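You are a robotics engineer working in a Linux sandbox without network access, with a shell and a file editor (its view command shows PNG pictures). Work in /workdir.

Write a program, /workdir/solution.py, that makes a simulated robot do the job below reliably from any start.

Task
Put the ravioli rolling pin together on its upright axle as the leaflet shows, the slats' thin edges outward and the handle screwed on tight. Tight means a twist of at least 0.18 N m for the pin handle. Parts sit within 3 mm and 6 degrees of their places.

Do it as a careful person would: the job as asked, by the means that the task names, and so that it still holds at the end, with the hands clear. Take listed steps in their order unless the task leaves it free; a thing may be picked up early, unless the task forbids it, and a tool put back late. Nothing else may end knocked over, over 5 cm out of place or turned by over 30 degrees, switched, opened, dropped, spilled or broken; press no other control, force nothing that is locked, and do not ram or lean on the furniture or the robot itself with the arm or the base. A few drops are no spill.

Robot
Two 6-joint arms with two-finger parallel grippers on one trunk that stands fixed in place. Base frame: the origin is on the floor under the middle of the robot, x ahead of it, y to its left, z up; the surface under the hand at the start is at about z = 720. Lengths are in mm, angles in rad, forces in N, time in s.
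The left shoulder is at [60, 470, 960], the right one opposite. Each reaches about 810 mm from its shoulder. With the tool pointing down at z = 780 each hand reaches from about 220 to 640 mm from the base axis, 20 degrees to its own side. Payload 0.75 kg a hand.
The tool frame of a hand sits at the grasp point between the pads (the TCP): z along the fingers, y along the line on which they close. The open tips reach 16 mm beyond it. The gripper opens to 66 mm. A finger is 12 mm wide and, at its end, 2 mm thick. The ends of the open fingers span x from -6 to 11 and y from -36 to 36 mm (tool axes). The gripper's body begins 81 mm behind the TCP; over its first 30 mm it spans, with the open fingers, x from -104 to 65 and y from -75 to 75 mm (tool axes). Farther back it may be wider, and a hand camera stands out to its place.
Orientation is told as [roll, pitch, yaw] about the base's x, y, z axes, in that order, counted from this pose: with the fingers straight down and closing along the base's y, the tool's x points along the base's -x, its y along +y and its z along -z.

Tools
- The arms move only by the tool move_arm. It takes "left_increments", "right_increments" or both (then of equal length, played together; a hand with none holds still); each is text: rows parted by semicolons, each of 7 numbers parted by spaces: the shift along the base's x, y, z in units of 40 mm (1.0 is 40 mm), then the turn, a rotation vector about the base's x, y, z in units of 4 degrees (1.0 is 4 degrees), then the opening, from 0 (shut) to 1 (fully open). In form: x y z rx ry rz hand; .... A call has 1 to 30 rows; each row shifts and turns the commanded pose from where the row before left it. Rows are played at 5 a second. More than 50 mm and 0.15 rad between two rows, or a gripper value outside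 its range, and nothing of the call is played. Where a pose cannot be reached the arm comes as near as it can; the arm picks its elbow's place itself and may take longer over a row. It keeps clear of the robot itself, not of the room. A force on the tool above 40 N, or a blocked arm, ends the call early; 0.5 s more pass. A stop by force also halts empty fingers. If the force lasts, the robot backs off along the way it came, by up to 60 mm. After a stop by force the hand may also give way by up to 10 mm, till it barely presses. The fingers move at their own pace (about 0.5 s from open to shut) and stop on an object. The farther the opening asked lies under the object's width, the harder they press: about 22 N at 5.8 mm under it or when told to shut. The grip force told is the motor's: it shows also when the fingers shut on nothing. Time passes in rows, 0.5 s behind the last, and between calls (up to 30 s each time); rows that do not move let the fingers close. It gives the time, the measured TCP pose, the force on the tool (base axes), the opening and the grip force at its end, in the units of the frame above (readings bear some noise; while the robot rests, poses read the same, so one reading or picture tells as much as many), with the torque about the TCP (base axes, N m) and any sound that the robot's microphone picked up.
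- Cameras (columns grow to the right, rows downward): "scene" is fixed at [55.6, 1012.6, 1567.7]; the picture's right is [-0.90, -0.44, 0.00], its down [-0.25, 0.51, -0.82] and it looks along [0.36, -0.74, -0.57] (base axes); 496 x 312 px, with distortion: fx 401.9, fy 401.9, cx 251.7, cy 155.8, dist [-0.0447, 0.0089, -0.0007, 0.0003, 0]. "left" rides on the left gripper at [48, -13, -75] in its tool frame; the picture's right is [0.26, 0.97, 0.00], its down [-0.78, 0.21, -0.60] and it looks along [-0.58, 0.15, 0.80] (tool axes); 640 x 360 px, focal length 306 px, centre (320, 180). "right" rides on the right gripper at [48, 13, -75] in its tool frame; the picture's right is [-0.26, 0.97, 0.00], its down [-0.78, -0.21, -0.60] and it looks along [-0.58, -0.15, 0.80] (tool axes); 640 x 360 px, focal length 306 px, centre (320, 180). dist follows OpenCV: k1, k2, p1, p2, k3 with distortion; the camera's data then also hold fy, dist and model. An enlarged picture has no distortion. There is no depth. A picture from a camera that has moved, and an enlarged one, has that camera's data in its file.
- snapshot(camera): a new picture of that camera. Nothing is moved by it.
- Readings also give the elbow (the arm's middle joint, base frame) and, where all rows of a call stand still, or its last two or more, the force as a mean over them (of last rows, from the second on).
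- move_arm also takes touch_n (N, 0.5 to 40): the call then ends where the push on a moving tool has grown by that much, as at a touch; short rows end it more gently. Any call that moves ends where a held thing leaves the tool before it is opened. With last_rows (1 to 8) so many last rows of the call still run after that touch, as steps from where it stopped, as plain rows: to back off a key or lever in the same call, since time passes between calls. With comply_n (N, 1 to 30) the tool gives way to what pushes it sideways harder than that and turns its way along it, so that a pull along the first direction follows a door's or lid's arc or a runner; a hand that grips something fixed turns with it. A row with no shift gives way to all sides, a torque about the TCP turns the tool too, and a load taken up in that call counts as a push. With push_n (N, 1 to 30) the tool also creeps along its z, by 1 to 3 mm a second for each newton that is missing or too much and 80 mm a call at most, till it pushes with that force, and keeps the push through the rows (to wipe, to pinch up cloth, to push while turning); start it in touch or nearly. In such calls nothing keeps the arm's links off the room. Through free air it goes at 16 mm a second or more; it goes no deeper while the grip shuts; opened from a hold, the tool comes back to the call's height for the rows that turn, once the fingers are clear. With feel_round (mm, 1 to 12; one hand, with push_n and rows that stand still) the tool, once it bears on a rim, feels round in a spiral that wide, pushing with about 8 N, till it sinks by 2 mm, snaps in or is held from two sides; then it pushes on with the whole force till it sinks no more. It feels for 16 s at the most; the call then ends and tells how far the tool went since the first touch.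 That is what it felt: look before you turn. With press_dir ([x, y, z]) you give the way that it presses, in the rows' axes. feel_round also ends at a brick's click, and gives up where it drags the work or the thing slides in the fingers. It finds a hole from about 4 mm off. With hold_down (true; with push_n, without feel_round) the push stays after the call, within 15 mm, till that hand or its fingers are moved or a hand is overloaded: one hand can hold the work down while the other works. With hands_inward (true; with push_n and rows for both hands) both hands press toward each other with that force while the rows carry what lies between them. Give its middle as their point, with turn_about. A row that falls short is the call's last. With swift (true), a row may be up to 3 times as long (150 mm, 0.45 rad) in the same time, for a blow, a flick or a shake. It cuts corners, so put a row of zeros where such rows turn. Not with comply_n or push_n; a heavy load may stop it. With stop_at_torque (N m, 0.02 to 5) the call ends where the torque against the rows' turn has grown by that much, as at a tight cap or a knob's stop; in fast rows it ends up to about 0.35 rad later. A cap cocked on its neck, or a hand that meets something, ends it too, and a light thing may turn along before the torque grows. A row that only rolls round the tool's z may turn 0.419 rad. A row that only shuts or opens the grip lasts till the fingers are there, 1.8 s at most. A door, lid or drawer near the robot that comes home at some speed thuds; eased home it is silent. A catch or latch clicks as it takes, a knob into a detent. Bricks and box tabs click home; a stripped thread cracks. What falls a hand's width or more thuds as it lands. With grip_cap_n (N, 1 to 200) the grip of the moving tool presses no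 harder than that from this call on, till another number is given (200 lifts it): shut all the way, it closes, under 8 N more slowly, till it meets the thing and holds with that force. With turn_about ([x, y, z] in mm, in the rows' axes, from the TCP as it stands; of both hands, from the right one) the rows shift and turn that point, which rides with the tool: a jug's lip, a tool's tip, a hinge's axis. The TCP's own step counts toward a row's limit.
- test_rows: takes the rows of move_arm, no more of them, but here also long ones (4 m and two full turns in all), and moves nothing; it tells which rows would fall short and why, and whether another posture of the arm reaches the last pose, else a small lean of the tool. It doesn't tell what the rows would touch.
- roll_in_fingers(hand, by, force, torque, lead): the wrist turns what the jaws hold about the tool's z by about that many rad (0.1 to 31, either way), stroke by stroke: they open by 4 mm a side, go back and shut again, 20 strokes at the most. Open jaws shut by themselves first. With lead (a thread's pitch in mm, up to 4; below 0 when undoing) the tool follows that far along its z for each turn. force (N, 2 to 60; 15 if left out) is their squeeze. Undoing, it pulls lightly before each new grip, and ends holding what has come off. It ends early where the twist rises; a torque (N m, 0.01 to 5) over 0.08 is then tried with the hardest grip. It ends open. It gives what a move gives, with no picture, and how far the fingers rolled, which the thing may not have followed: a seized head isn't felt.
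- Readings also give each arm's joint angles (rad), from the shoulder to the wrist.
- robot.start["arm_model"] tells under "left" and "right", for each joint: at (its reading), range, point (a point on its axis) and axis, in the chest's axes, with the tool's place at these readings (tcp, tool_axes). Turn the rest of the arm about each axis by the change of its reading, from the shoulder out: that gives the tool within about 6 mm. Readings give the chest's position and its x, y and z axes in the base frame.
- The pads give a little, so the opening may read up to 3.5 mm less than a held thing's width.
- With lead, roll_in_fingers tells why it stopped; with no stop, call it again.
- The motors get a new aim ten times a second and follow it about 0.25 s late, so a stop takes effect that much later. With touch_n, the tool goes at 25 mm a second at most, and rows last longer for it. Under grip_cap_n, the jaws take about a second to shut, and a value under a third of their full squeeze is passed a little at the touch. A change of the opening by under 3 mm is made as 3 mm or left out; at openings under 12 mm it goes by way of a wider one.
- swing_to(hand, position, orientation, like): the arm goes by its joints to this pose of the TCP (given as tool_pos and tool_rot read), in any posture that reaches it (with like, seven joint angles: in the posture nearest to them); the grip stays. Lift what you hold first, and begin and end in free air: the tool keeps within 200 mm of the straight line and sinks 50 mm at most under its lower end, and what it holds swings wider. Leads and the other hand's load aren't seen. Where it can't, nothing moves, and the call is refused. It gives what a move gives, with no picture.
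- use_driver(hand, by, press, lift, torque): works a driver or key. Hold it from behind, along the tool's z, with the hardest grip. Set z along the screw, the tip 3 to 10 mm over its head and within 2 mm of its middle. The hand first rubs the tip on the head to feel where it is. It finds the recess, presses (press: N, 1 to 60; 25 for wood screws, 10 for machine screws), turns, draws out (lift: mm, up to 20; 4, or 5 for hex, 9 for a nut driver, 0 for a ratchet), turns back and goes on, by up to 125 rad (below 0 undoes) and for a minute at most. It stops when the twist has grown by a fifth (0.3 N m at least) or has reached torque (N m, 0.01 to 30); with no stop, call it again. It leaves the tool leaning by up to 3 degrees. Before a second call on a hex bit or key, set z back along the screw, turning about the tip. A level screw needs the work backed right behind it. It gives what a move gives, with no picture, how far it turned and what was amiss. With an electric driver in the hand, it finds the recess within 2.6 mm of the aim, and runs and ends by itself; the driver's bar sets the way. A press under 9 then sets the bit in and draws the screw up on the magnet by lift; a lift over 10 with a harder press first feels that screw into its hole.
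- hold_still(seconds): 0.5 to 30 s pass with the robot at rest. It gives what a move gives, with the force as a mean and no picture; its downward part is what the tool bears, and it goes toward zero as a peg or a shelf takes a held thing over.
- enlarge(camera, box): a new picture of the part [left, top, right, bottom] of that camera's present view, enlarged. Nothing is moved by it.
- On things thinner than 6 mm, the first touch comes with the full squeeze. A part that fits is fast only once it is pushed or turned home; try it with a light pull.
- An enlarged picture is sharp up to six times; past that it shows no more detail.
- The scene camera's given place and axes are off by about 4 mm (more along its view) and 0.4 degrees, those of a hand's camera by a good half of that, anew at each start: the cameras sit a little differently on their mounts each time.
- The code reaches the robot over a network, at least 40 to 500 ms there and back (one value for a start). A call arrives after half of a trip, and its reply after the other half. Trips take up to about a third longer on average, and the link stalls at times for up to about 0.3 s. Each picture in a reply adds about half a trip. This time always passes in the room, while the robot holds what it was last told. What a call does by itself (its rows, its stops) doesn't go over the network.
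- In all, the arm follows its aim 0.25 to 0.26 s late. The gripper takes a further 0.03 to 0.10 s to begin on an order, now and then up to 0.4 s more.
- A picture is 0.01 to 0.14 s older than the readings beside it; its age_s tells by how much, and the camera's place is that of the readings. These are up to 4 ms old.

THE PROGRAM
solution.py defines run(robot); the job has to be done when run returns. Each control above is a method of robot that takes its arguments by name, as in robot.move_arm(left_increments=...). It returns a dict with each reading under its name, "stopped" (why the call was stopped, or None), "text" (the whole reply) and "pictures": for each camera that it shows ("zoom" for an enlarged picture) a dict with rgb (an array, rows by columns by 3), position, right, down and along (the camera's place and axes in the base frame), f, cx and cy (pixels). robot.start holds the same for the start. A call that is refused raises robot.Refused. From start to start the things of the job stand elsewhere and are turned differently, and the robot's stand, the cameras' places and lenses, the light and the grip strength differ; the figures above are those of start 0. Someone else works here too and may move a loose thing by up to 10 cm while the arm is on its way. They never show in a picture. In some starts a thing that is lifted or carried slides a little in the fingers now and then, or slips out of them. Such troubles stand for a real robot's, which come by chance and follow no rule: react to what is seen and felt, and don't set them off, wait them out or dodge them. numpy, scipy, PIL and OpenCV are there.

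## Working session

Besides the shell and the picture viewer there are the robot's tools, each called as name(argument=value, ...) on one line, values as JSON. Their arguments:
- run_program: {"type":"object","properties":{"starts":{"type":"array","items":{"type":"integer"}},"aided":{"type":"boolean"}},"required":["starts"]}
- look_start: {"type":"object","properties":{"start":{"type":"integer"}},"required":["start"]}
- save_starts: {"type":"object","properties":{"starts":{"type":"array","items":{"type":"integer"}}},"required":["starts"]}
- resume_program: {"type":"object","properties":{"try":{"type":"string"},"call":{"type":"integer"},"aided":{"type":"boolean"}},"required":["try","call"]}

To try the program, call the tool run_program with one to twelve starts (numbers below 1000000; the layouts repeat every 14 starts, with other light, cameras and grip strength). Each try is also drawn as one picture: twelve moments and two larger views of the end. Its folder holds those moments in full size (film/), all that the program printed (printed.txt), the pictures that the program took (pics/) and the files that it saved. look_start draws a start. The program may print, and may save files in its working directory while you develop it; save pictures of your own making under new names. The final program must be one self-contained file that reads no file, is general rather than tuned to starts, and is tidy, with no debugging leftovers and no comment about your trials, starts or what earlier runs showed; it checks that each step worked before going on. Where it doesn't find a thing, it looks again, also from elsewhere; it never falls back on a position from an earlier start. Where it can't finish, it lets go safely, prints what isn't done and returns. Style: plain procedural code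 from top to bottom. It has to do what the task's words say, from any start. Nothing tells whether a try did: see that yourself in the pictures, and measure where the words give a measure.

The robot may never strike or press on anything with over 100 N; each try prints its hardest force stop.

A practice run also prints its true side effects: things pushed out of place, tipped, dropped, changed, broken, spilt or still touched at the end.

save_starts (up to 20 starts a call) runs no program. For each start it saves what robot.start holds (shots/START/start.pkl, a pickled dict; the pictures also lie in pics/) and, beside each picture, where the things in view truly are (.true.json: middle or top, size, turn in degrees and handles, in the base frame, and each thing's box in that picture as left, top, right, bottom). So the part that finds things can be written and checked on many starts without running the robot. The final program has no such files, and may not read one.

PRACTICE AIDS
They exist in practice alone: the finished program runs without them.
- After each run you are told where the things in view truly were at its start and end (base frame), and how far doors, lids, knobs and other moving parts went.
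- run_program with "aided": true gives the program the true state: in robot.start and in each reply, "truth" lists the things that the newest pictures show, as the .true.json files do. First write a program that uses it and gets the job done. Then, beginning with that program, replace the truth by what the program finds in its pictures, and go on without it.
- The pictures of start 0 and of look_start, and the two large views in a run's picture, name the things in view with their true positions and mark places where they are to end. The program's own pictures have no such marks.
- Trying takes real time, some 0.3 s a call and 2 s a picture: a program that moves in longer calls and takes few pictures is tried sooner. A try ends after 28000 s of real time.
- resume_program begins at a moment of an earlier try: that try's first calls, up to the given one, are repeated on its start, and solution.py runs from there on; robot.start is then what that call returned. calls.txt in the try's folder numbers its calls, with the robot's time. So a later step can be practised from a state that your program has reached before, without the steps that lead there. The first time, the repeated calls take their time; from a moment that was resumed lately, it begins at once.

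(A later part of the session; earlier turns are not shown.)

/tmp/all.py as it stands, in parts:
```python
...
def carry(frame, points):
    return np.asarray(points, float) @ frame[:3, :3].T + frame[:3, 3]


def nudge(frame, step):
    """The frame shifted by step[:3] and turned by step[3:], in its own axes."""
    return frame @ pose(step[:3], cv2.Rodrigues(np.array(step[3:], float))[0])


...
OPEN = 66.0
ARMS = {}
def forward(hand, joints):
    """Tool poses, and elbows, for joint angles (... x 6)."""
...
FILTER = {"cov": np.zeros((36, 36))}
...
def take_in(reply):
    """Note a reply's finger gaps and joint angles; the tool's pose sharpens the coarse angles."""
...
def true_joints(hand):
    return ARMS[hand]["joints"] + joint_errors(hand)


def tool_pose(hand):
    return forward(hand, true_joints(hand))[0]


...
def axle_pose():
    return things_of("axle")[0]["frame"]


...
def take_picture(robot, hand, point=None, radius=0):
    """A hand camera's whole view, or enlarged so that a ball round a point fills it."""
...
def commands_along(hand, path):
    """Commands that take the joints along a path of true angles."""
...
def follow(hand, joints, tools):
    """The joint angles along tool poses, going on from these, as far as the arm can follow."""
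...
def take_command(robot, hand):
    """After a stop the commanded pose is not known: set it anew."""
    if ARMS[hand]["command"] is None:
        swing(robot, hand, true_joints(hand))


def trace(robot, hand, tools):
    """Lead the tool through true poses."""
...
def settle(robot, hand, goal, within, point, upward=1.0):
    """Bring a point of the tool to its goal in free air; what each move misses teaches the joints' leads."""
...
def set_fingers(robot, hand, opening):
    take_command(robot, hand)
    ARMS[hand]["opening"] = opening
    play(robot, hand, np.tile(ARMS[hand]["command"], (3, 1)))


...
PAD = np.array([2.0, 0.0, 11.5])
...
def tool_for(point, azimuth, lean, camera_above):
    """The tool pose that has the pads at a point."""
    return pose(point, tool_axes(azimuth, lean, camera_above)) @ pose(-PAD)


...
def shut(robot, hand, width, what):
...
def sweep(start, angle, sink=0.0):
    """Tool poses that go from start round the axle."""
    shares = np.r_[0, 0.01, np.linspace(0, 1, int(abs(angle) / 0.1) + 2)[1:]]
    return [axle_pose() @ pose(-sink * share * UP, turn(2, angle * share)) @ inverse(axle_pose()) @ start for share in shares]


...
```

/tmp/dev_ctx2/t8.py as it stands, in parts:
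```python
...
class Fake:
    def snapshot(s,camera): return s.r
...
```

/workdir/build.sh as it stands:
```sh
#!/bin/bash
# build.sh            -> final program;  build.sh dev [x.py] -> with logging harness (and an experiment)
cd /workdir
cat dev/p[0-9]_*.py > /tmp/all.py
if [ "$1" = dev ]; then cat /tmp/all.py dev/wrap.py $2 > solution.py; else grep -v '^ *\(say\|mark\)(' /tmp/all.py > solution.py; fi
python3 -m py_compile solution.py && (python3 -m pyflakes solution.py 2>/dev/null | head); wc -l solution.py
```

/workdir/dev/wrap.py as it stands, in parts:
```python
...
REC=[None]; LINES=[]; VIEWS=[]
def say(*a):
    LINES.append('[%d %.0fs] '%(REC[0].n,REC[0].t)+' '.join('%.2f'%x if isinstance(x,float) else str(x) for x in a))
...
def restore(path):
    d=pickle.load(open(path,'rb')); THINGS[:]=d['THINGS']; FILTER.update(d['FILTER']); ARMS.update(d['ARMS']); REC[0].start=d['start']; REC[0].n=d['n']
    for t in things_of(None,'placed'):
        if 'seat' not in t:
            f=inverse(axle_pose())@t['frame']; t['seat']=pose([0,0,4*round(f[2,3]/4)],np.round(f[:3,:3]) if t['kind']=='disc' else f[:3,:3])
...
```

```bash
cd /workdir && grep -v 'MARK\|settle\|gap' runs/021_start0/say.txt | cut -c1-200 | sed 's/n axle.*\], /ax /'; grep -c . runs/021_start0/calls.txt; grep gap runs/021_start0/say.txt | awk '{printf "%s/%s ", $5,$6}'
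```

```text
[985 1723s]    TRUTH [('handle', [535.0, 20.0, 1023.0], 83.0, 0), ('ax -99.0, 0)]
[985 1723s]   obs r handle placed True share 0.79 270 [-0.4 -0.1  0.3] [0.1 0.3 1.3]
[992 1735s]   obs r axle fixed True share 0.56 117 [-0.6 -0.6  0.5] [ 0.   0.2 -0.1]
[996 1741s]    TRUTH [('handle', [536.0, 20.0, 1023.0], 83.0, 0), ('ax -99.0, 0)]
[1004 1755s]   obs l handle placed True share 1.00 270 [-0.3  0.5  0.8] [-0.2 -0.1  0.6]
[1004 1755s]    TRUTH [('handle', [537.0, 21.0, 1023.0], 83.0, 0), ('ax -99.0, 0)]
[1016 1781s] stroke 0 -0.71 ([4.0, -6.2, 0.5], [0.05, -0.08, 0.18]) [-15.1, 7.4, -1.5] [0.09, -0.15, 0.13] [-0.07, 0.02, -0.13] [ 2.4  0.2  1.9 -3.7  0.4  0.5]
[1018 1782s]    TRUTH [('handle', [538.0, 20.0, 1023.0], -8.0, 1), ('ax -98.0, 1)]
[1024 1800s] stroke 1 -1.20 ([2.9, -3.6, 0.0], [-0.02, -0.16, -0.05]) [-14.7, 7.1, -2.3] [-0.1, -0.12, 0.11] [-0.04, -0.01, -0.06] [ 2.6 -0.2  1.2 -0.2  1.   1.6]
[1026 1802s]    TRUTH [('handle', [536.0, 20.0, 1023.0], -99.0, 0), ('ax -98.0, 0)]
[1031 1818s] stroke 2 -0.94 ([6.9, -10.0, 3.8], [0.16, 0.11, 0.06]) [-14.8, 6.6, -2.3] [0.08, -0.22, 0.12] [-0.1, -0.07, -0.15] [ 4.3  0.8  1.7 -4.9  8.   1.7]
[1033 1820s]    TRUTH [('handle', [537.0, 20.0, 1022.0], 169.0, 0), ('ax -98.0, 0)]
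[1042 1844s] stroke 3 -1.01 ([-8.5, 12.3, 0.2], [-0.04, -0.2, -0.03]) [-14.8, 6.8, -0.5] [0.0, -0.13, 0.17] [-0.1, -0.09, -0.21] [ 2.9  0.3  1.2 -9.8 10.2  4.3]
[1044 1846s]    TRUTH [('handle', [536.0, 20.0, 1022.0], 77.0, 0), ('ax -98.0, 0)]
[1050 1863s] stroke 4 -0.82 ([6.9, -10.1, 2.6], [0.07, 0.25, 0.15]) [-16.5, 7.4, -5.3] [0.12, -0.17, 0.16] [-0.03, -0.05, -0.12] [  3.6   1.5   2.  -12.9  10.1  -0.7]
[1052 1865s]    TRUTH [('handle', [537.0, 20.0, 1022.0], -13.0, 0), ('ax -98.0, 0)]
[1063 1892s] stroke 5 -0.47 ([-4.4, 6.3, -0.6], [-0.17, -0.23, -0.02]) [-16.5, 8.8, -1.3] [0.0, -0.14, -0.02] [0.01, -0.06, -0.01] [ 3.5  1.3  0.2 -5.2  8.3  4.7]
[1065 1894s]    TRUTH [('handle', [537.0, 19.0, 1021.0], -106.0, 0), ('ax -98.0, 0)]
[1072 1914s] stroke 6 -1.17 ([1.1, -0.2, -0.8], [0.03, -0.12, 0.0]) [-15.4, 7.4, -2.9] [-0.03, -0.08, 0.15] [-0.06, -0.11, -0.17] [  3.4   1.    0.6 -12.6   4.8  -0.9]
[1074 1916s]    TRUTH [('handle', [536.0, 19.0, 1021.0], 165.0, 0), ('ax -98.0, 0)]
[1079 1932s] stroke 7 -1.18 ([-2.2, 3.0, 0.8], [-0.03, 0.06, -0.1]) [-15.7, 7.9, -1.8] [0.04, 0.09, 0.14] [0.02, -0.07, -0.11] [  1.9   1.    0.5 -10.1   4.1  -2.8]
[1081 1934s]    TRUTH [('handle', [536.0, 19.0, 1021.0], 72.0, 0), ('ax -98.0, 0)]
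[1087 1951s] stroke 8 -1.13 ([-1.3, 1.8, 0.2], [0.07, -0.06, -0.02]) [-15.2, 6.0, -2.5] [0.07, -0.14, 0.16] [-0.07, -0.07, -0.16] [ 3.6  1.5  1.7 -6.5  5.5  0.3]
[1089 1953s]    TRUTH [('handle', [537.0, 18.0, 1020.0], -17.0, 0), ('ax -98.0, 0)]
[1095 1971s] stroke 9 -0.79 ([3.8, -5.8, 1.4], [0.16, 0.22, 0.06]) [-15.1, 7.6, -4.4] [0.09, -0.16, 0.13] [-0.06, -0.05, -0.12] [ 3.3  2.   1.2 -9.3  7.8 -0.8]
[1097 1973s]    TRUTH [('handle', [537.0, 19.0, 1020.0], -109.0, 1), ('ax -98.0, 1)]
[1105 1994s] stroke 10 -1.06 ([-5.2, 7.3, -0.1], [-0.11, -0.08, -0.07]) [-15.8, 7.9, 0.0] [0.06, -0.05, 0.14] [-0.05, -0.08, -0.01] [ 2.9  0.6  0.8 -8.8  9.9 -4.2]
[1107 1996s]    TRUTH [('handle', [536.0, 19.0, 1020.0], 161.0, 0), ('ax -98.0, 0)]
[1114 2016s] stroke 11 -0.60 ([-4.9, 8.2, 0.5], [-0.03, -0.18, -0.06]) [-15.1, 6.4, -1.5] [0.01, -0.18, 0.18] [-0.11, -0.1, -0.16] [  3.2   1.1   0.9 -14.6  10.2  -3.8]
[1116 2017s]    TRUTH [('handle', [536.0, 20.0, 1019.0], 69.0, 0), ('ax -98.0, 0)]
[1124 2039s] stroke 12 -0.80 ([3.8, -7.4, 1.8], [0.08, 0.04, 0.06]) [-15.9, 7.6, -4.0] [0.12, -0.2, 0.14] [-0.03, -0.05, 0.04] [ 4.6  0.4  1.2 -6.4  9.7  0. ]
[1126 2040s]    TRUTH [('handle', [536.0, 20.0, 1019.0], -22.0, 0), ('ax -98.0, 0)]
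[1131 2056s] stroke 13 -0.98 ([3.3, -4.0, 1.0], [-0.03, 0.1, 0.04]) [-15.6, 6.6, -3.6] [0.06, -0.23, 0.16] [-0.13, -0.08, -0.12] [ 3.2  0.1  1.  -6.4 11.7  0.4]
[1133 2058s]    TRUTH [('handle', [535.0, 20.0, 1019.0], -114.0, 0), ('ax -97.0, 0)]
[1140 2078s] stroke 14 -0.77 ([5.6, -9.0, 1.9], [0.15, 0.07, 0.05]) [-15.0, 7.0, -4.5] [0.01, -0.18, 0.16] [-0.08, -0.05, -0.11] [ 2.4  0.9  0.7 -6.9  8.   1.4]
[1142 2080s]    TRUTH [('handle', [536.0, 19.0, 1019.0], 154.0, 0), ('ax -97.0, 0)]
[1149 2099s] stroke 15 -0.86 ([0.3, -3.0, 0.9], [-0.05, -0.08, -0.03]) [-14.8, 6.6, -5.2] [0.02, -0.18, 0.16] [-0.09, -0.06, -0.15] [  4.    1.    1.2 -13.8  10.2  -4.6]
[1151 2101s]    TRUTH [('handle', [536.0, 19.0, 1018.0], 65.0, 0), ('ax -97.0, 0)]
[1157 2119s] stroke 16 -0.95 ([5.8, -8.9, 2.7], [0.09, 0.02, 0.05]) [-16.0, 6.7, -5.0] [-0.03, -0.19, 0.16] [-0.1, -0.13, -0.14] [  4.8   0.4   1.8 -12.1  10.4  -2.7]
[1159 2121s]    TRUTH [('handle', [536.0, 20.0, 1018.0], -27.0, 0), ('ax -97.0, 0)]
[1168 2144s] stroke 17 -0.99 ([5.1, -8.1, 1.6], [0.19, 0.11, 0.06]) [-15.6, 7.3, -5.1] [0.03, -0.18, 0.14] [-0.13, -0.11, -0.14] [ 4.4  0.2  0.9 -7.4  7.4  3.1]
[1170 2146s]    TRUTH [('handle', [535.0, 20.0, 1018.0], -117.0, 0), ('ax -97.0, 0)]
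[1176 2164s] stroke 18 -1.30 ([-1.5, 0.1, -0.1], [0.09, -0.06, -0.01]) [-15.3, 6.8, -2.3] [-0.1, -0.18, 0.1] [-0.1, -0.09, -0.02] [ 2.9  0.1  0.9 -9.6  5.1  3.7]
[1178 2165s]    TRUTH [('handle', [535.0, 21.0, 1017.0], 152.0, 0), ('ax -97.0, 0)]
[1183 2181s] stroke 19 -0.87 ([6.8, -9.5, 2.3], [0.17, 0.02, 0.18]) [-14.7, 7.5, -4.4] [0.08, -0.24, 0.19] [-0.18, -0.1, -0.12] [ 3.8 -0.5  0.8 -7.9  4.1  5. ]
[1185 2183s]    TRUTH [('handle', [535.0, 21.0, 1017.0], 62.0, 0), ('ax -97.0, 0)]
[1192 2203s] stroke 20 -1.23 ([2.5, -3.3, -0.1], [0.12, -0.03, 0.09]) [-11.8, 5.3, -1.3] [0.03, -0.1, 0.16] [-0.13, -0.06, -0.12] [ 1.9 -0.7  0.4 -1.3 -4.4  0.5]
[1194 2204s]    TRUTH [('handle', [535.0, 20.0, 1017.0], -31.0, 0), ('ax -97.0, 0)]
[1203 2228s] stroke 21 -1.11 ([4.4, -7.5, 1.0], [-0.02, -0.09, -0.05]) [-14.4, 6.9, -3.9] [-0.03, -0.13, 0.1] [-0.1, -0.04, -0.09] [ 4.6 -0.4  1.7 -1.7  8.4  1.6]
[1205 2230s]    TRUTH [('handle', [535.0, 20.0, 1016.0], -120.0, 0), ('ax -97.0, 0)]
[1212 2250s] stroke 22 -1.34 ([1.5, -1.4, 0.0], [0.04, 0.13, -0.04]) [-14.5, 7.1, -1.8] [0.03, -0.17, 0.15] [-0.14, -0.1, -0.03] [ 3.2 -1.7  1.8 -1.1  3.7  8.7]
[1214 2252s]    TRUTH [('handle', [534.0, 20.0, 1016.0], 147.0, 0), ('ax -97.0, 0)]
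[1219 2268s] stroke 23 -1.05 ([9.1, -12.7, 1.4], [0.18, -0.03, 0.23]) [-14.2, 5.2, -0.7] [0.06, -0.17, 0.32] [-0.29, -0.14, -0.24] [ 1.1 -1.9  1.1 -4.3  2.3  1.1]
[1221 2270s]    TRUTH [('handle', [534.0, 19.0, 1016.0], 65.0, 0), ('ax -97.0, 0)]
[1228 2289s] stroke 24 -0.41 ([1.5, -1.9, -0.1], [0.14, -0.12, 0.0]) [-12.6, 4.5, 0.1] [0.05, 0.1, 0.22] [-0.01, 0.03, -0.18] [ 3.3 -0.  -0.9 -1.4  3.4 -0.4]
[1230 2291s]    TRUTH [('handle', [535.0, 18.0, 1016.0], 36.0, 0), ('ax -97.0, 0)]
[1237 2311s] stroke 25 -0.10 ([6.3, -10.6, 0.4], [0.23, -0.05, 0.08]) [-14.0, 7.4, -2.1] [0.0, -0.05, 0.27] [-0.09, -0.12, -0.26] [ 3.8 -1.3 -0.  -5.8  4.   1. ]
[1239 2313s]    TRUTH [('handle', [534.0, 19.0, 1016.0], 36.0, 0), ('ax -97.0, 0)]
[1246 2333s] stroke 26 0.47 ([7.4, -11.8, 0.4], [0.24, -0.03, 0.17]) [-14.7, 7.0, -1.7] [0.07, -0.09, 0.27] [-0.04, -0.08, -0.25] [ 5.7 -0.2  1.7 -3.2  5.6 -1.3]
[1248 2335s]    TRUTH [('handle', [535.0, 19.0, 1016.0], 35.0, 0), ('ax -97.0, 0)]
[1254 2352s] stroke 27 0.77 ([2.7, -3.7, -1.3], [-0.14, 0.07, 0.02]) [-14.2, 6.9, -2.6] [0.05, -0.03, 0.27] [-0.1, -0.15, -0.27] [ 4.7 -0.6  1.3 -3.2 -0.2 -0.8]
[1256 2354s]    TRUTH [('handle', [535.0, 20.0, 1016.0], 35.0, 0), ('ax -97.0, 0)]
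[1263 2374s] stroke 28 -0.24 ([5.1, -6.1, 2.1], [0.2, 0.25, 0.12]) [-15.1, 7.3, -2.5] [0.06, 0.03, 0.26] [-0.03, -0.08, -0.2] [ 3.3 -0.1  1.1 -1.3  5.5 -0.9]
[1265 2376s]    TRUTH [('handle', [535.0, 19.0, 1016.0], 33.0, 0), ('ax -97.0, 0)]
[1272 2396s] stroke 29 0.81 ([0.1, 0.7, 0.9], [0.05, 0.03, 0.04]) [-15.4, 7.4, 0.5] [0.07, -0.07, 0.3] [-0.03, -0.07, -0.26] [ 3.4 -0.6 -0.  -7.9  4.4 -2.9]
[1274 2397s]    TRUTH [('handle', [534.0, 19.0, 1016.0], 33.0, 0), ('ax -97.0, 0)]
[1278 2408s] cpu 6.73
1278
56.90/21.70 24.40/21.80 24.80/22.00 24.40/22.20 24.80/21.70 24.60/22.00 24.60/22.20 24.60/22.30 24.60/21.80 24.60/22.00 24.60/22.20 24.80/22.10 24.40/21.90 24.80/22.10 24.40/21.90 24.80/22.50 24.40/22.10 24.80/21.50 24.60/21.90 24.60/22.10 24.10/21.40 24.60/22.30 24.80/21.80 24.40/22.30 24.80/22.20 24.80/21.70 24.60/21.10 24.60/22.00 24.60/22.10 24.60/22.10 24.60/21.60 
```

```bash
cd /workdir
cat > dev/x8.py <<'E'
def tr():
    say('   TRUTH',[(t['name'][-6:],t['centre'],t.get('yaw'),t.get('tilt')) for t in REC[0].truth if t['name'] in('pin handle','pin axle')])
def twist(robot,tools,**k):
    hand='left'; arm=ARMS[hand]; take_command(robot,hand)
    commands=commands_along(hand,follow(hand,true_joints(hand),tools))[:30]
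    T=forward(hand,np.vstack([arm['command'],commands]))[0]
    turns=Rotation.from_matrix(T[1:,:3,:3]@T[:-1,:3,:3].transpose(0,2,1)).as_rotvec()
    rows=np.c_[np.diff(T[:,:3,3],axis=0)/40,np.degrees(turns)/4,np.full(len(turns),arm['opening']/OPEN)]
    b=tool_pose(hand)
    r=robot.move_arm(left_increments='; '.join(' '.join('%.5f'%v for v in row) for row in rows),**k)
    take_in(r); arm['command']=None if r['stopped'] else commands[-1]
    a=Rotation.from_matrix(tool_pose(hand)[:3,:3]@b[:3,:3].T).as_rotvec()[2]
    say('twist',k,'turned',a,r['left_force'],r['left_ft_torque'],r['right_ft_torque'])
    return a
def dev_run(robot):
    restore('/workdir/runs/021_start0/state_s29.pkl')
    start=FILTER['start']; A=-1.6
    trace(robot,'left',sweep(start,A)[::-1])
    for grip,T in [(0,.03),(0,.06),(0,.1),(0,.15),(1,.1),(1,.15),(1,.2),(1,.25),(1,.3),(1,.4)]:
        settle(robot,'left',start,1.5,PAD)
        if grip: shut(robot,'left',26,'handle')
        a=twist(robot,sweep(start,A),stop_at_torque=T)
        set_fingers(robot,'left',52)
        if grip: take_picture(robot,'left',carry(axle_pose(),[0,0,280]),50); tr()
        trace(robot,'left',sweep(start,a)[::-1])
E
./build.sh dev dev/x8.py
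```

```text
1764 solution.py
```

resume_program(try="021_start0", call=1274, aided=true)

```text
start 0: the program ran to its end; ended at 2633 s after 94 calls; force stops 0; side effects: rv axle is still touched; rv disc1 is still touched; picture: runs/022_start0/film.png
truly, at the start (base frame, mm): notched disc middle [579.0, -175.0, 724.0], turned 169.0 degrees; spacer sleeve middle [251.0, 324.0, 740.0], turned 158.0 degrees; notched disc middle [343.0, -105.0, 724.0], turned 101.0 degrees; spacer sleeve middle [562.0, 340.0, 740.0], turned -32.0 degrees; notched disc middle [329.0, -289.0, 724.0], turned -2.0 degrees; spacer sleeve middle [676.0, 270.0, 740.0], turned 97.0 degrees; notched disc middle [476.0, -106.0, 724.0], turned -47.0 degrees; long slat middle [477.0, 208.0, 804.0], turned -180.0 degrees; long slat middle [533.0, 208.0, 804.0], turned -180.0 degrees; long slat middle [477.0, 152.0, 804.0], turned -180.0 degrees; long slat middle [533.0, 152.0, 804.0], turned -180.0 degrees; end collar middle [670.0, 119.0, 724.0], turned 34.0 degrees; pin handle middle [351.0, 142.0, 734.0], turned 177.0 degrees; pin axle middle [535.0, 20.0, 859.0], turned -90.0 degrees; slat holder middle [505.0, 180.0, 747.0], turned -90.0 degrees
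truly, at the end (base frame, mm): notched disc middle [535.0, 20.0, 964.0], turned 170.0 degrees; spacer sleeve middle [535.0, 20.0, 892.0], turned 23.0 degrees; notched disc middle [535.0, 20.0, 820.0], turned 172.0 degrees; spacer sleeve middle [535.0, 20.0, 844.0], turned 37.0 degrees; notched disc middle [535.0, 20.0, 916.0], turned -9.0 degrees; spacer sleeve middle [535.0, 20.0, 940.0], turned 54.0 degrees; notched disc middle [535.0, 20.0, 868.0], turned -8.0 degrees; long slat middle [513.0, 23.0, 892.0], turned 171.0 degrees; long slat middle [558.0, 16.0, 892.0], turned -9.0 degrees; long slat middle [532.0, -3.0, 892.0], turned -99.0 degrees; long slat middle [539.0, 42.0, 892.0], turned 81.0 degrees; end collar middle [535.0, 20.0, 972.0], turned -13.0 degrees; pin handle middle [536.0, 20.0, 1016.0], turned 31.0 degrees; pin axle middle [535.0, 20.0, 859.0], turned -98.0 degrees; slat holder middle [504.0, 180.0, 747.0], turned -90.0 degrees; leaflet middle [829.0, 121.0, 853.0], turned -90.0 degrees
[1365 2625s] twist {'stop_at_torque': 0.4} turned -1.60 [-14.4, 7.6, -0.8] [0.1, -0.04, 0.28] [-0.03, -0.04, -0.25]
[1367 2627s]    TRUTH [('handle', [536.0, 20.0, 1016.0], 31.0, 0), ('n axle', [535.0, 20.0, 859.0], -98.0, 0)]
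[1368 2632s] cpu 1.27
```

```bash
cd /workdir && grep -v 'MARK\|settle\|gap' runs/022_start0/say.txt | cut -c1-330 | sed 's/n axle.*\], /ax /'
```

```text
[1279 2416s] twist {'stop_at_torque': 0.03} turned -1.60 [-15.8, 7.7, -3.9] [0.06, -0.04, 0.07] [0.03, -0.02, -0.06]
[1286 2434s] twist {'stop_at_torque': 0.06} turned -1.59 [-15.2, 7.1, -2.2] [0.1, -0.01, 0.07] [0.07, -0.01, 0.0]
[1291 2452s] twist {'stop_at_torque': 0.1} turned -1.60 [-14.8, 8.1, -3.4] [-0.04, 0.01, 0.05] [0.0, -0.03, -0.04]
[1296 2468s] twist {'stop_at_torque': 0.15} turned -1.59 [-14.4, 7.5, -2.5] [0.03, -0.02, 0.06] [0.03, -0.04, -0.02]
[1306 2494s] twist {'stop_at_torque': 0.1} turned -1.59 [-14.7, 8.0, -2.2] [0.06, 0.06, 0.25] [0.05, -0.08, -0.19]
[1308 2496s]    TRUTH [('handle', [535.0, 19.0, 1016.0], 33.0, 0), ('ax -97.0, 0)]
[1322 2524s] STOPPED move_arm stopped in row 3 (left hand): the torque grew by the amount asked; the commanded pose is now the measured one
[1322 2524s] twist {'stop_at_torque': 0.15} turned -0.00 [-9.8, 15.6, 0.0] [-0.18, -0.08, -0.13] [0.11, -0.1, 0.07]
[1325 2528s]    TRUTH [('handle', [535.0, 19.0, 1016.0], 33.0, 0), ('ax -97.0, 0)]
[1331 2543s] twist {'stop_at_torque': 0.2} turned -1.60 [-14.4, 7.3, -1.0] [0.09, 0.01, 0.2] [-0.06, -0.08, -0.23]
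[1333 2544s]    TRUTH [('handle', [535.0, 20.0, 1016.0], 32.0, 0), ('ax -97.0, 0)]
[1347 2579s] twist {'stop_at_torque': 0.25} turned -1.61 [-14.4, 7.4, 0.1] [0.09, 0.01, 0.19] [0.04, -0.06, -0.2]
[1349 2581s]    TRUTH [('handle', [535.0, 20.0, 1016.0], 32.0, 0), ('ax -97.0, 0)]
[1355 2599s] twist {'stop_at_torque': 0.3} turned -1.60 [-15.4, 7.8, -4.4] [-0.01, -0.03, 0.24] [-0.12, -0.01, -0.33]
[1357 2601s]    TRUTH [('handle', [536.0, 20.0, 1016.0], 32.0, 0), ('ax -97.0, 0)]
[1365 2625s] twist {'stop_at_torque': 0.4} turned -1.60 [-14.4, 7.6, -0.8] [0.1, -0.04, 0.28] [-0.03, -0.04, -0.25]
[1367 2627s]    TRUTH [('handle', [536.0, 20.0, 1016.0], 31.0, 0), ('ax -98.0, 0)]
[1368 2632s] cpu 1.27
```

```bash
cd /workdir && python3 - <<'E'
s=open('/workdir/dev/x8.py').read()
s=s[:s.index('def dev_run')]+'''def dev_run(robot):
    restore('/workdir/runs/021_start0/state_s29.pkl')
    start0=FILTER['start']; A=-1.6
    trace(robot,'left',sweep(start0,A)[::-1])
    def tool(level,lean,deep):
        az=np.arctan2(start0[1,2],start0[0,2])
        return nudge(tool_for(carry(axle_pose(),[0,0,level]),az,np.radians(lean),False),[0,0,deep,0,0,0])
    for level,lean,deep,a,sink in [(308,55,5,-.5,0),(308,55,0,-1.6,0),(308,55,0,-1.6,0),(308,55,11,-1.6,0),(308,55,11,-1.6,0),(308,55,20,-1.6,0),(308,55,20,-1.6,0),(308,55,30,-1.6,0),(308,55,30,-1.6,0),
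             (308,70,5,-1.6,0),(308,70,5,-1.6,0),(308,70,15,-1.6,0),(308,70,15,-1.6,0),(308,70,30,-1.6,0),(308,70,30,-1.6,0)]:
        start=tool(level,lean,deep)
        settle(robot,'left',start,1.5,PAD)
        set_fingers(robot,'left',0); set_fingers(robot,'left',0); say('==',level,lean,deep,a,'gap',ARMS['left']['gap'])
        a=twist(robot,sweep(start,a,sink))
        set_fingers(robot,'left',52)
        take_picture(robot,'left',carry(axle_pose(),[0,0,280]),50); tr()
        trace(robot,'left',sweep(start,a)[::-1])
'''
open('/workdir/dev/x9.py','w').write(s)
E
./build.sh dev dev/x9.py
```

```text
1769 solution.py
```

resume_program(try="021_start0", call=1274, aided=true)

```text
start 0: the program ran to its end; ended at 2624 s after 101 calls; force stops 0; side effects: rv axle is still touched; rv disc1 is still touched; rv handle is still touched; picture: runs/023_start0/film.png
truly, at the start (base frame, mm): notched disc middle [579.0, -175.0, 724.0], turned 169.0 degrees; spacer sleeve middle [251.0, 324.0, 740.0], turned 158.0 degrees; notched disc middle [343.0, -105.0, 724.0], turned 101.0 degrees; spacer sleeve middle [562.0, 340.0, 740.0], turned -32.0 degrees; notched disc middle [329.0, -289.0, 724.0], turned -2.0 degrees; spacer sleeve middle [676.0, 270.0, 740.0], turned 97.0 degrees; notched disc middle [476.0, -106.0, 724.0], turned -47.0 degrees; long slat middle [477.0, 208.0, 804.0], turned -180.0 degrees; long slat middle [533.0, 208.0, 804.0], turned -180.0 degrees; long slat middle [477.0, 152.0, 804.0], turned -180.0 degrees; long slat middle [533.0, 152.0, 804.0], turned -180.0 degrees; end collar middle [670.0, 119.0, 724.0], turned 34.0 degrees; pin handle middle [351.0, 142.0, 734.0], turned 177.0 degrees; pin axle middle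 [535.0, 20.0, 859.0], turned -90.0 degrees; slat holder middle [505.0, 180.0, 747.0], turned -90.0 degrees
truly, at the end (base frame, mm): notched disc middle [531.0, 20.0, 964.0], turned 170.0 degrees; spacer sleeve middle [533.0, 20.0, 892.0], turned 23.0 degrees; notched disc middle [534.0, 20.0, 820.0], turned 173.0 degrees; spacer sleeve middle [534.0, 20.0, 844.0], turned 38.0 degrees; notched disc middle [532.0, 20.0, 916.0], turned -9.0 degrees; spacer sleeve middle [532.0, 20.0, 940.0], turned 55.0 degrees; notched disc middle [533.0, 20.0, 868.0], turned -8.0 degrees; long slat middle [510.0, 23.0, 891.0], turned 172.0 degrees; long slat middle [555.0, 17.0, 892.0], turned -9.0 degrees; long slat middle [529.0, -2.0, 892.0], turned -99.0 degrees; long slat middle [536.0, 42.0, 892.0], turned 81.0 degrees; end collar middle [531.0, 20.0, 972.0], turned -12.0 degrees; pin handle middle [530.0, 20.0, 1016.0], turned 31.0 degrees; pin axle middle [533.0, 20.0, 859.0], turned -97.0 degrees; slat holder middle [504.0, 180.0, 747.0], turned -90.0 degrees; leaflet middle [829.0, 121.0, 853.0], turned -90.0 degrees
[1375 2623s] REFUSED move_arm row 11 steps farther than a row can; nothing moved
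[1375 2623s] Traceback (most recent call last):
  File "solution.py", line 1736, in run
    try: (dev_run if 'dev_run' in globals() else _run)(robot)
         ~~~~~~~~~~~~~~~~~~~~~~~~~~~~~~~~~~~~~~~~~~~~~^^^^^^^
  File "solution.py", line 1766, in dev_run
    a=twist(robot,sweep(start,a,sink))
  File "solution.py", line 1749, in twist
    r=robot.move_arm(left_increments='; '.join(' '.join('%.5f'%v for v in row) for row in rows),**k)
  File "solution.py", line 1675, in f
    try: r=getattr(s.r,n)(**k)
           ~~~~~~~~~~~~~~^^^^^
    return self._answer()
           ~~~~~~~~~~~~^^
Refused: row 11 steps farther than a row can; nothing moved

[1375 2623s] cpu 1.27
```

```bash
cd /workdir && grep -v 'MARK\|settle' runs/023_start0/say.txt | cut -c1-330 | sed 's/n axle.*\], /ax /'
```

```text
[1287 2425s] == 308 55 5 -0.50 gap 24.60
[1288 2427s] twist {} turned -0.49 [9.3, -12.8, 0.5] [0.19, -0.02, 0.33] [-0.22, -0.01, -0.27]
[1290 2429s]    TRUTH [('handle', [534.0, 19.0, 1016.0], 33.0, 0), ('ax -97.0, 0)]
[1295 2440s] == 308 55 0 -1.60 gap 24.60
[1296 2444s] twist {} turned -1.61 [-13.1, 6.8, -0.3] [0.01, -0.11, 0.15] [0.06, -0.07, -0.24]
[1298 2446s]    TRUTH [('handle', [535.0, 18.0, 1016.0], 33.0, 0), ('ax -97.0, 0)]
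[1305 2463s] == 308 55 0 -1.60 gap 24.60
[1306 2468s] twist {} turned -1.58 [-14.0, 7.3, -1.8] [0.0, 0.01, 0.16] [0.07, -0.13, -0.23]
[1308 2470s]    TRUTH [('handle', [535.0, 19.0, 1016.0], 32.0, 0), ('ax -97.0, 0)]
[1321 2497s] == 308 55 11 -1.60 gap 24.10
[1322 2502s] twist {} turned -1.59 [-13.9, 4.6, -3.1] [0.03, -0.03, 0.25] [-0.25, -0.15, -0.34]
[1324 2504s]    TRUTH [('handle', [531.0, 22.0, 1016.0], 32.0, 1), ('ax -97.0, 1)]
[1329 2516s] == 308 55 11 -1.60 gap 23.30
[1330 2521s] twist {} turned -1.61 [-13.9, 5.0, 0.0] [-0.07, -0.09, 0.21] [-0.21, -0.14, -0.33]
[1332 2523s]    TRUTH [('handle', [532.0, 22.0, 1016.0], 32.0, 1), ('ax -97.0, 1)]
[1339 2539s] == 308 55 20 -1.60 gap 21.00
[1340 2544s] twist {} turned -1.61 [-14.2, 4.6, -2.5] [0.05, -0.07, 0.3] [-0.27, -0.13, -0.3]
[1342 2546s]    TRUTH [('handle', [531.0, 22.0, 1016.0], 32.0, 1), ('ax -97.0, 1)]
[1348 2560s] == 308 55 20 -1.60 gap 20.40
[1349 2565s] twist {} turned -1.61 [-12.9, 4.0, -1.0] [0.05, -0.07, 0.28] [-0.3, -0.15, -0.31]
[1351 2567s]    TRUTH [('handle', [531.0, 22.0, 1016.0], 31.0, 1), ('ax -97.0, 1)]
[1357 2582s] == 308 55 30 -1.60 gap 18.70
[1358 2587s] twist {} turned -1.61 [-14.9, 5.3, -3.8] [0.02, -0.08, 0.29] [-0.24, -0.16, -0.29]
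[1360 2588s]    TRUTH [('handle', [531.0, 21.0, 1016.0], 31.0, 1), ('ax -97.0, 1)]
[1366 2603s] == 308 55 30 -1.60 gap 18.50
[1367 2608s] twist {} turned -1.61 [-14.1, 4.7, -4.5] [0.03, -0.05, 0.27] [-0.29, -0.22, -0.29]
[1369 2610s]    TRUTH [('handle', [531.0, 21.0, 1016.0], 31.0, 1), ('ax -97.0, 1)]
[1374 2623s] == 308 70 5 -1.60 gap 24.10
[1375 2623s] REFUSED move_arm row 11 steps farther than a row can; nothing moved
[1375 2623s] Traceback (most recent call last):
  File "solution.py", line 1736, in run
    try: (dev_run if 'dev_run' in globals() else _run)(robot)
         ~~~~~~~~~~~~~~~~~~~~~~~~~~~~~~~~~~~~~~~~~~~~~^^^^^^^
  File "solution.py", line 1766, in dev_run
    a=twist(robot,sweep(start,a,sink))
  File "solution.py", line 1749, in twist
    r=robot.move_arm(left_increments='; '.join(' '.join('%.5f'%v for v in row) for row in rows),**k)
  File "solution.py", line 1675, in f
    try: r=getattr(s.r,n)(**k)
           ~~~~~~~~~~~~~~^^^^^
    return self._answer()
           ~~~~~~~~~~~~^^
Refused: row 11 steps farther than a row can; nothing moved

[1375 2623s] cpu 1.27
```

```bash
cd /workdir && grep -n 'MARK s2[12]' runs/021_start0/say.txt; python3 - <<'E'
s=open('/workdir/dev/x8.py').read()
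s=s[:s.index('def dev_run')]+'''def yaw():
    t={t['name']:t for t in REC[0].truth}; return t['pin handle']['yaw']-t['pin axle']['yaw']
def dev_run(robot):
    restore('/workdir/runs/021_start0/state_s22.pkl')
    start=FILTER['start']; A=-1.6
    trace(robot,'left',sweep(start,A)[::-1])
    for grip in (0,0,1,1,1):
        settle(robot,'left',start,1.5,PAD)
        if grip: shut(robot,'left',26,'handle')
        o=[]
        for k in range(10):
            trace(robot,'left',sweep(sweep(start,A*k/10)[-1],A/10)[2:])
            l,r=robot.last['left_ft_torque'][2],robot.last['right_ft_torque'][2]
            f=np.cross((tool_pose('left')[:3,3]-carry(axle_pose(),[0,0,308]))/1000,robot.last['left_force'])[2]
            g=np.cross((tool_pose('right')[:3,3]-carry(axle_pose(),[0,0,94]))/1000,robot.last['right_force'])[2]
            if grip: robot.snapshot(camera='left')
            o.append((l,l+f,r,r+g,yaw()/100 if grip else 0))
        for row in np.array(o).T: say(grip,' '.join('%5.2f'%x for x in row))
        set_fingers(robot,'left',52)
        trace(robot,'left',sweep(start,A)[::-1])
'''
open('/workdir/dev/x10.py','w').write(s)
E
./build.sh dev dev/x10.py
```

```text
121:[1205 2230s] MARK s21
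126:[1214 2252s] MARK s22
1773 solution.py
```

resume_program(try="021_start0", call=1214, aided=true)

```text
start 0: the program ran to its end; ended at 2438 s after 115 calls; force stops 0; side effects: rv axle is still touched; rv disc1 is still touched; picture: runs/024_start0/film.png
truly, at the start (base frame, mm): notched disc middle [579.0, -175.0, 724.0], turned 169.0 degrees; spacer sleeve middle [251.0, 324.0, 740.0], turned 158.0 degrees; notched disc middle [343.0, -105.0, 724.0], turned 101.0 degrees; spacer sleeve middle [562.0, 340.0, 740.0], turned -32.0 degrees; notched disc middle [329.0, -289.0, 724.0], turned -2.0 degrees; spacer sleeve middle [676.0, 270.0, 740.0], turned 97.0 degrees; notched disc middle [476.0, -106.0, 724.0], turned -47.0 degrees; long slat middle [477.0, 208.0, 804.0], turned -180.0 degrees; long slat middle [533.0, 208.0, 804.0], turned -180.0 degrees; long slat middle [477.0, 152.0, 804.0], turned -180.0 degrees; long slat middle [533.0, 152.0, 804.0], turned -180.0 degrees; end collar middle [670.0, 119.0, 724.0], turned 34.0 degrees; pin handle middle [351.0, 142.0, 734.0], turned 177.0 degrees; pin axle middle [535.0, 20.0, 859.0], turned -90.0 degrees; slat holder middle [505.0, 180.0, 747.0], turned -90.0 degrees
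truly, at the end (base frame, mm): notched disc middle [535.0, 20.0, 964.0], turned 170.0 degrees; spacer sleeve middle [535.0, 20.0, 892.0], turned 23.0 degrees; notched disc middle [535.0, 20.0, 820.0], turned 173.0 degrees; spacer sleeve middle [535.0, 20.0, 844.0], turned 38.0 degrees; notched disc middle [535.0, 20.0, 916.0], turned -9.0 degrees; spacer sleeve middle [535.0, 20.0, 940.0], turned 55.0 degrees; notched disc middle [535.0, 20.0, 868.0], turned -8.0 degrees; long slat middle [513.0, 23.0, 892.0], turned 171.0 degrees; long slat middle [558.0, 16.0, 892.0], turned -9.0 degrees; long slat middle [532.0, -3.0, 892.0], turned -99.0 degrees; long slat middle [538.0, 42.0, 892.0], turned 82.0 degrees; end collar middle [535.0, 20.0, 972.0], turned -13.0 degrees; pin handle middle [535.0, 20.0, 1016.0], turned 36.0 degrees; pin axle middle [535.0, 20.0, 859.0], turned -97.0 degrees; slat holder middle [504.0, 180.0, 747.0], turned -90.0 degrees; leaflet middle [829.0, 121.0, 853.0], turned -90.0 degrees
[1327 2430s] 1 -0.10 -0.18 -0.24 -0.25 -0.27 -0.14 -0.30 -0.20 -0.20 -0.08
[1327 2430s] 1  1.35  1.35  1.34  1.34  1.34  1.34  1.34  1.34  1.33  1.33
[1329 2438s] cpu 1.03
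```

```bash
cd /workdir && grep -v 'MARK\|settle' runs/024_start0/say.txt | cut -c1-330 | sed 's/n axle.*\], /ax /'
```

```text
[1228 2279s] 0  0.11  0.12  0.11  0.10  0.04  0.11  0.12  0.11  0.09  0.05
[1228 2279s] 0  0.22  0.22  0.20  0.15  0.05  0.15  0.19  0.20  0.19  0.15
[1228 2279s] 0  0.02  0.00  0.05  0.06  0.04  0.04  0.04  0.00 -0.02  0.03
[1228 2279s] 0  0.01  0.00  0.05  0.06  0.04  0.03  0.03 -0.01 -0.04  0.03
[1228 2279s] 0  0.00  0.00  0.00  0.00  0.00  0.00  0.00  0.00  0.00  0.00
[1243 2308s] 0  0.15  0.11  0.10  0.12  0.05  0.06  0.12  0.10  0.10  0.09
[1243 2308s] 0  0.26  0.22  0.16  0.17  0.07  0.11  0.19  0.18  0.19  0.21
[1243 2308s] 0  0.06  0.01  0.01  0.03  0.03  0.00  0.00  0.04  0.01 -0.01
[1243 2308s] 0  0.05  0.01 -0.00  0.03  0.02  0.00 -0.00  0.04  0.01 -0.01
[1243 2308s] 0  0.00  0.00  0.00  0.00  0.00  0.00  0.00  0.00  0.00  0.00
[1249 2322s] gap handle 24.80 21.80
[1269 2345s] 1  0.22  0.22  0.17  0.15  0.08  0.12  0.22  0.21  0.26  0.29
[1269 2345s] 1  0.29  0.27  0.20  0.16  0.08  0.16  0.27  0.28  0.35  0.40
[1269 2345s] 1 -0.07  0.02  0.01  0.03 -0.08  0.03 -0.08 -0.15 -0.16 -0.18
[1269 2345s] 1 -0.07  0.02  0.01  0.02 -0.09  0.03 -0.09 -0.16 -0.17 -0.19
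[1269 2345s] 1  2.35  2.26  2.17  2.08  2.00  1.92  1.84  1.75  1.69  1.62
[1280 2369s] gap handle 24.80 21.90
[1300 2391s] 1  0.36  0.07  0.37  0.34  0.24  0.22  0.28  0.29  0.32  0.28
[1300 2391s] 1  0.45  0.14  0.42  0.36  0.26  0.24  0.32  0.36  0.42  0.42
[1300 2391s] 1 -0.20  0.02 -0.26 -0.26 -0.24 -0.13 -0.27 -0.18 -0.27 -0.28
[1300 2391s] 1 -0.21  0.01 -0.26 -0.28 -0.25 -0.13 -0.28 -0.19 -0.28 -0.30
[1300 2391s] 1  1.54  1.53  1.51  1.44  1.38  1.38  1.38  1.35  1.35  1.35
[1307 2408s] gap handle 24.80 21.90
[1327 2430s] 1  0.32  0.41  0.36  0.25  0.26  0.29  0.21  0.43  0.37  0.24
[1327 2430s] 1  0.41  0.48  0.40  0.28  0.27  0.33  0.25  0.49  0.46  0.37
[1327 2430s] 1 -0.10 -0.17 -0.22 -0.24 -0.26 -0.14 -0.29 -0.18 -0.20 -0.07
[1327 2430s] 1 -0.10 -0.18 -0.24 -0.25 -0.27 -0.14 -0.30 -0.20 -0.20 -0.08
[1327 2430s] 1  1.35  1.35  1.34  1.34  1.34  1.34  1.34  1.34  1.33  1.33
[1329 2438s] cpu 1.03
```

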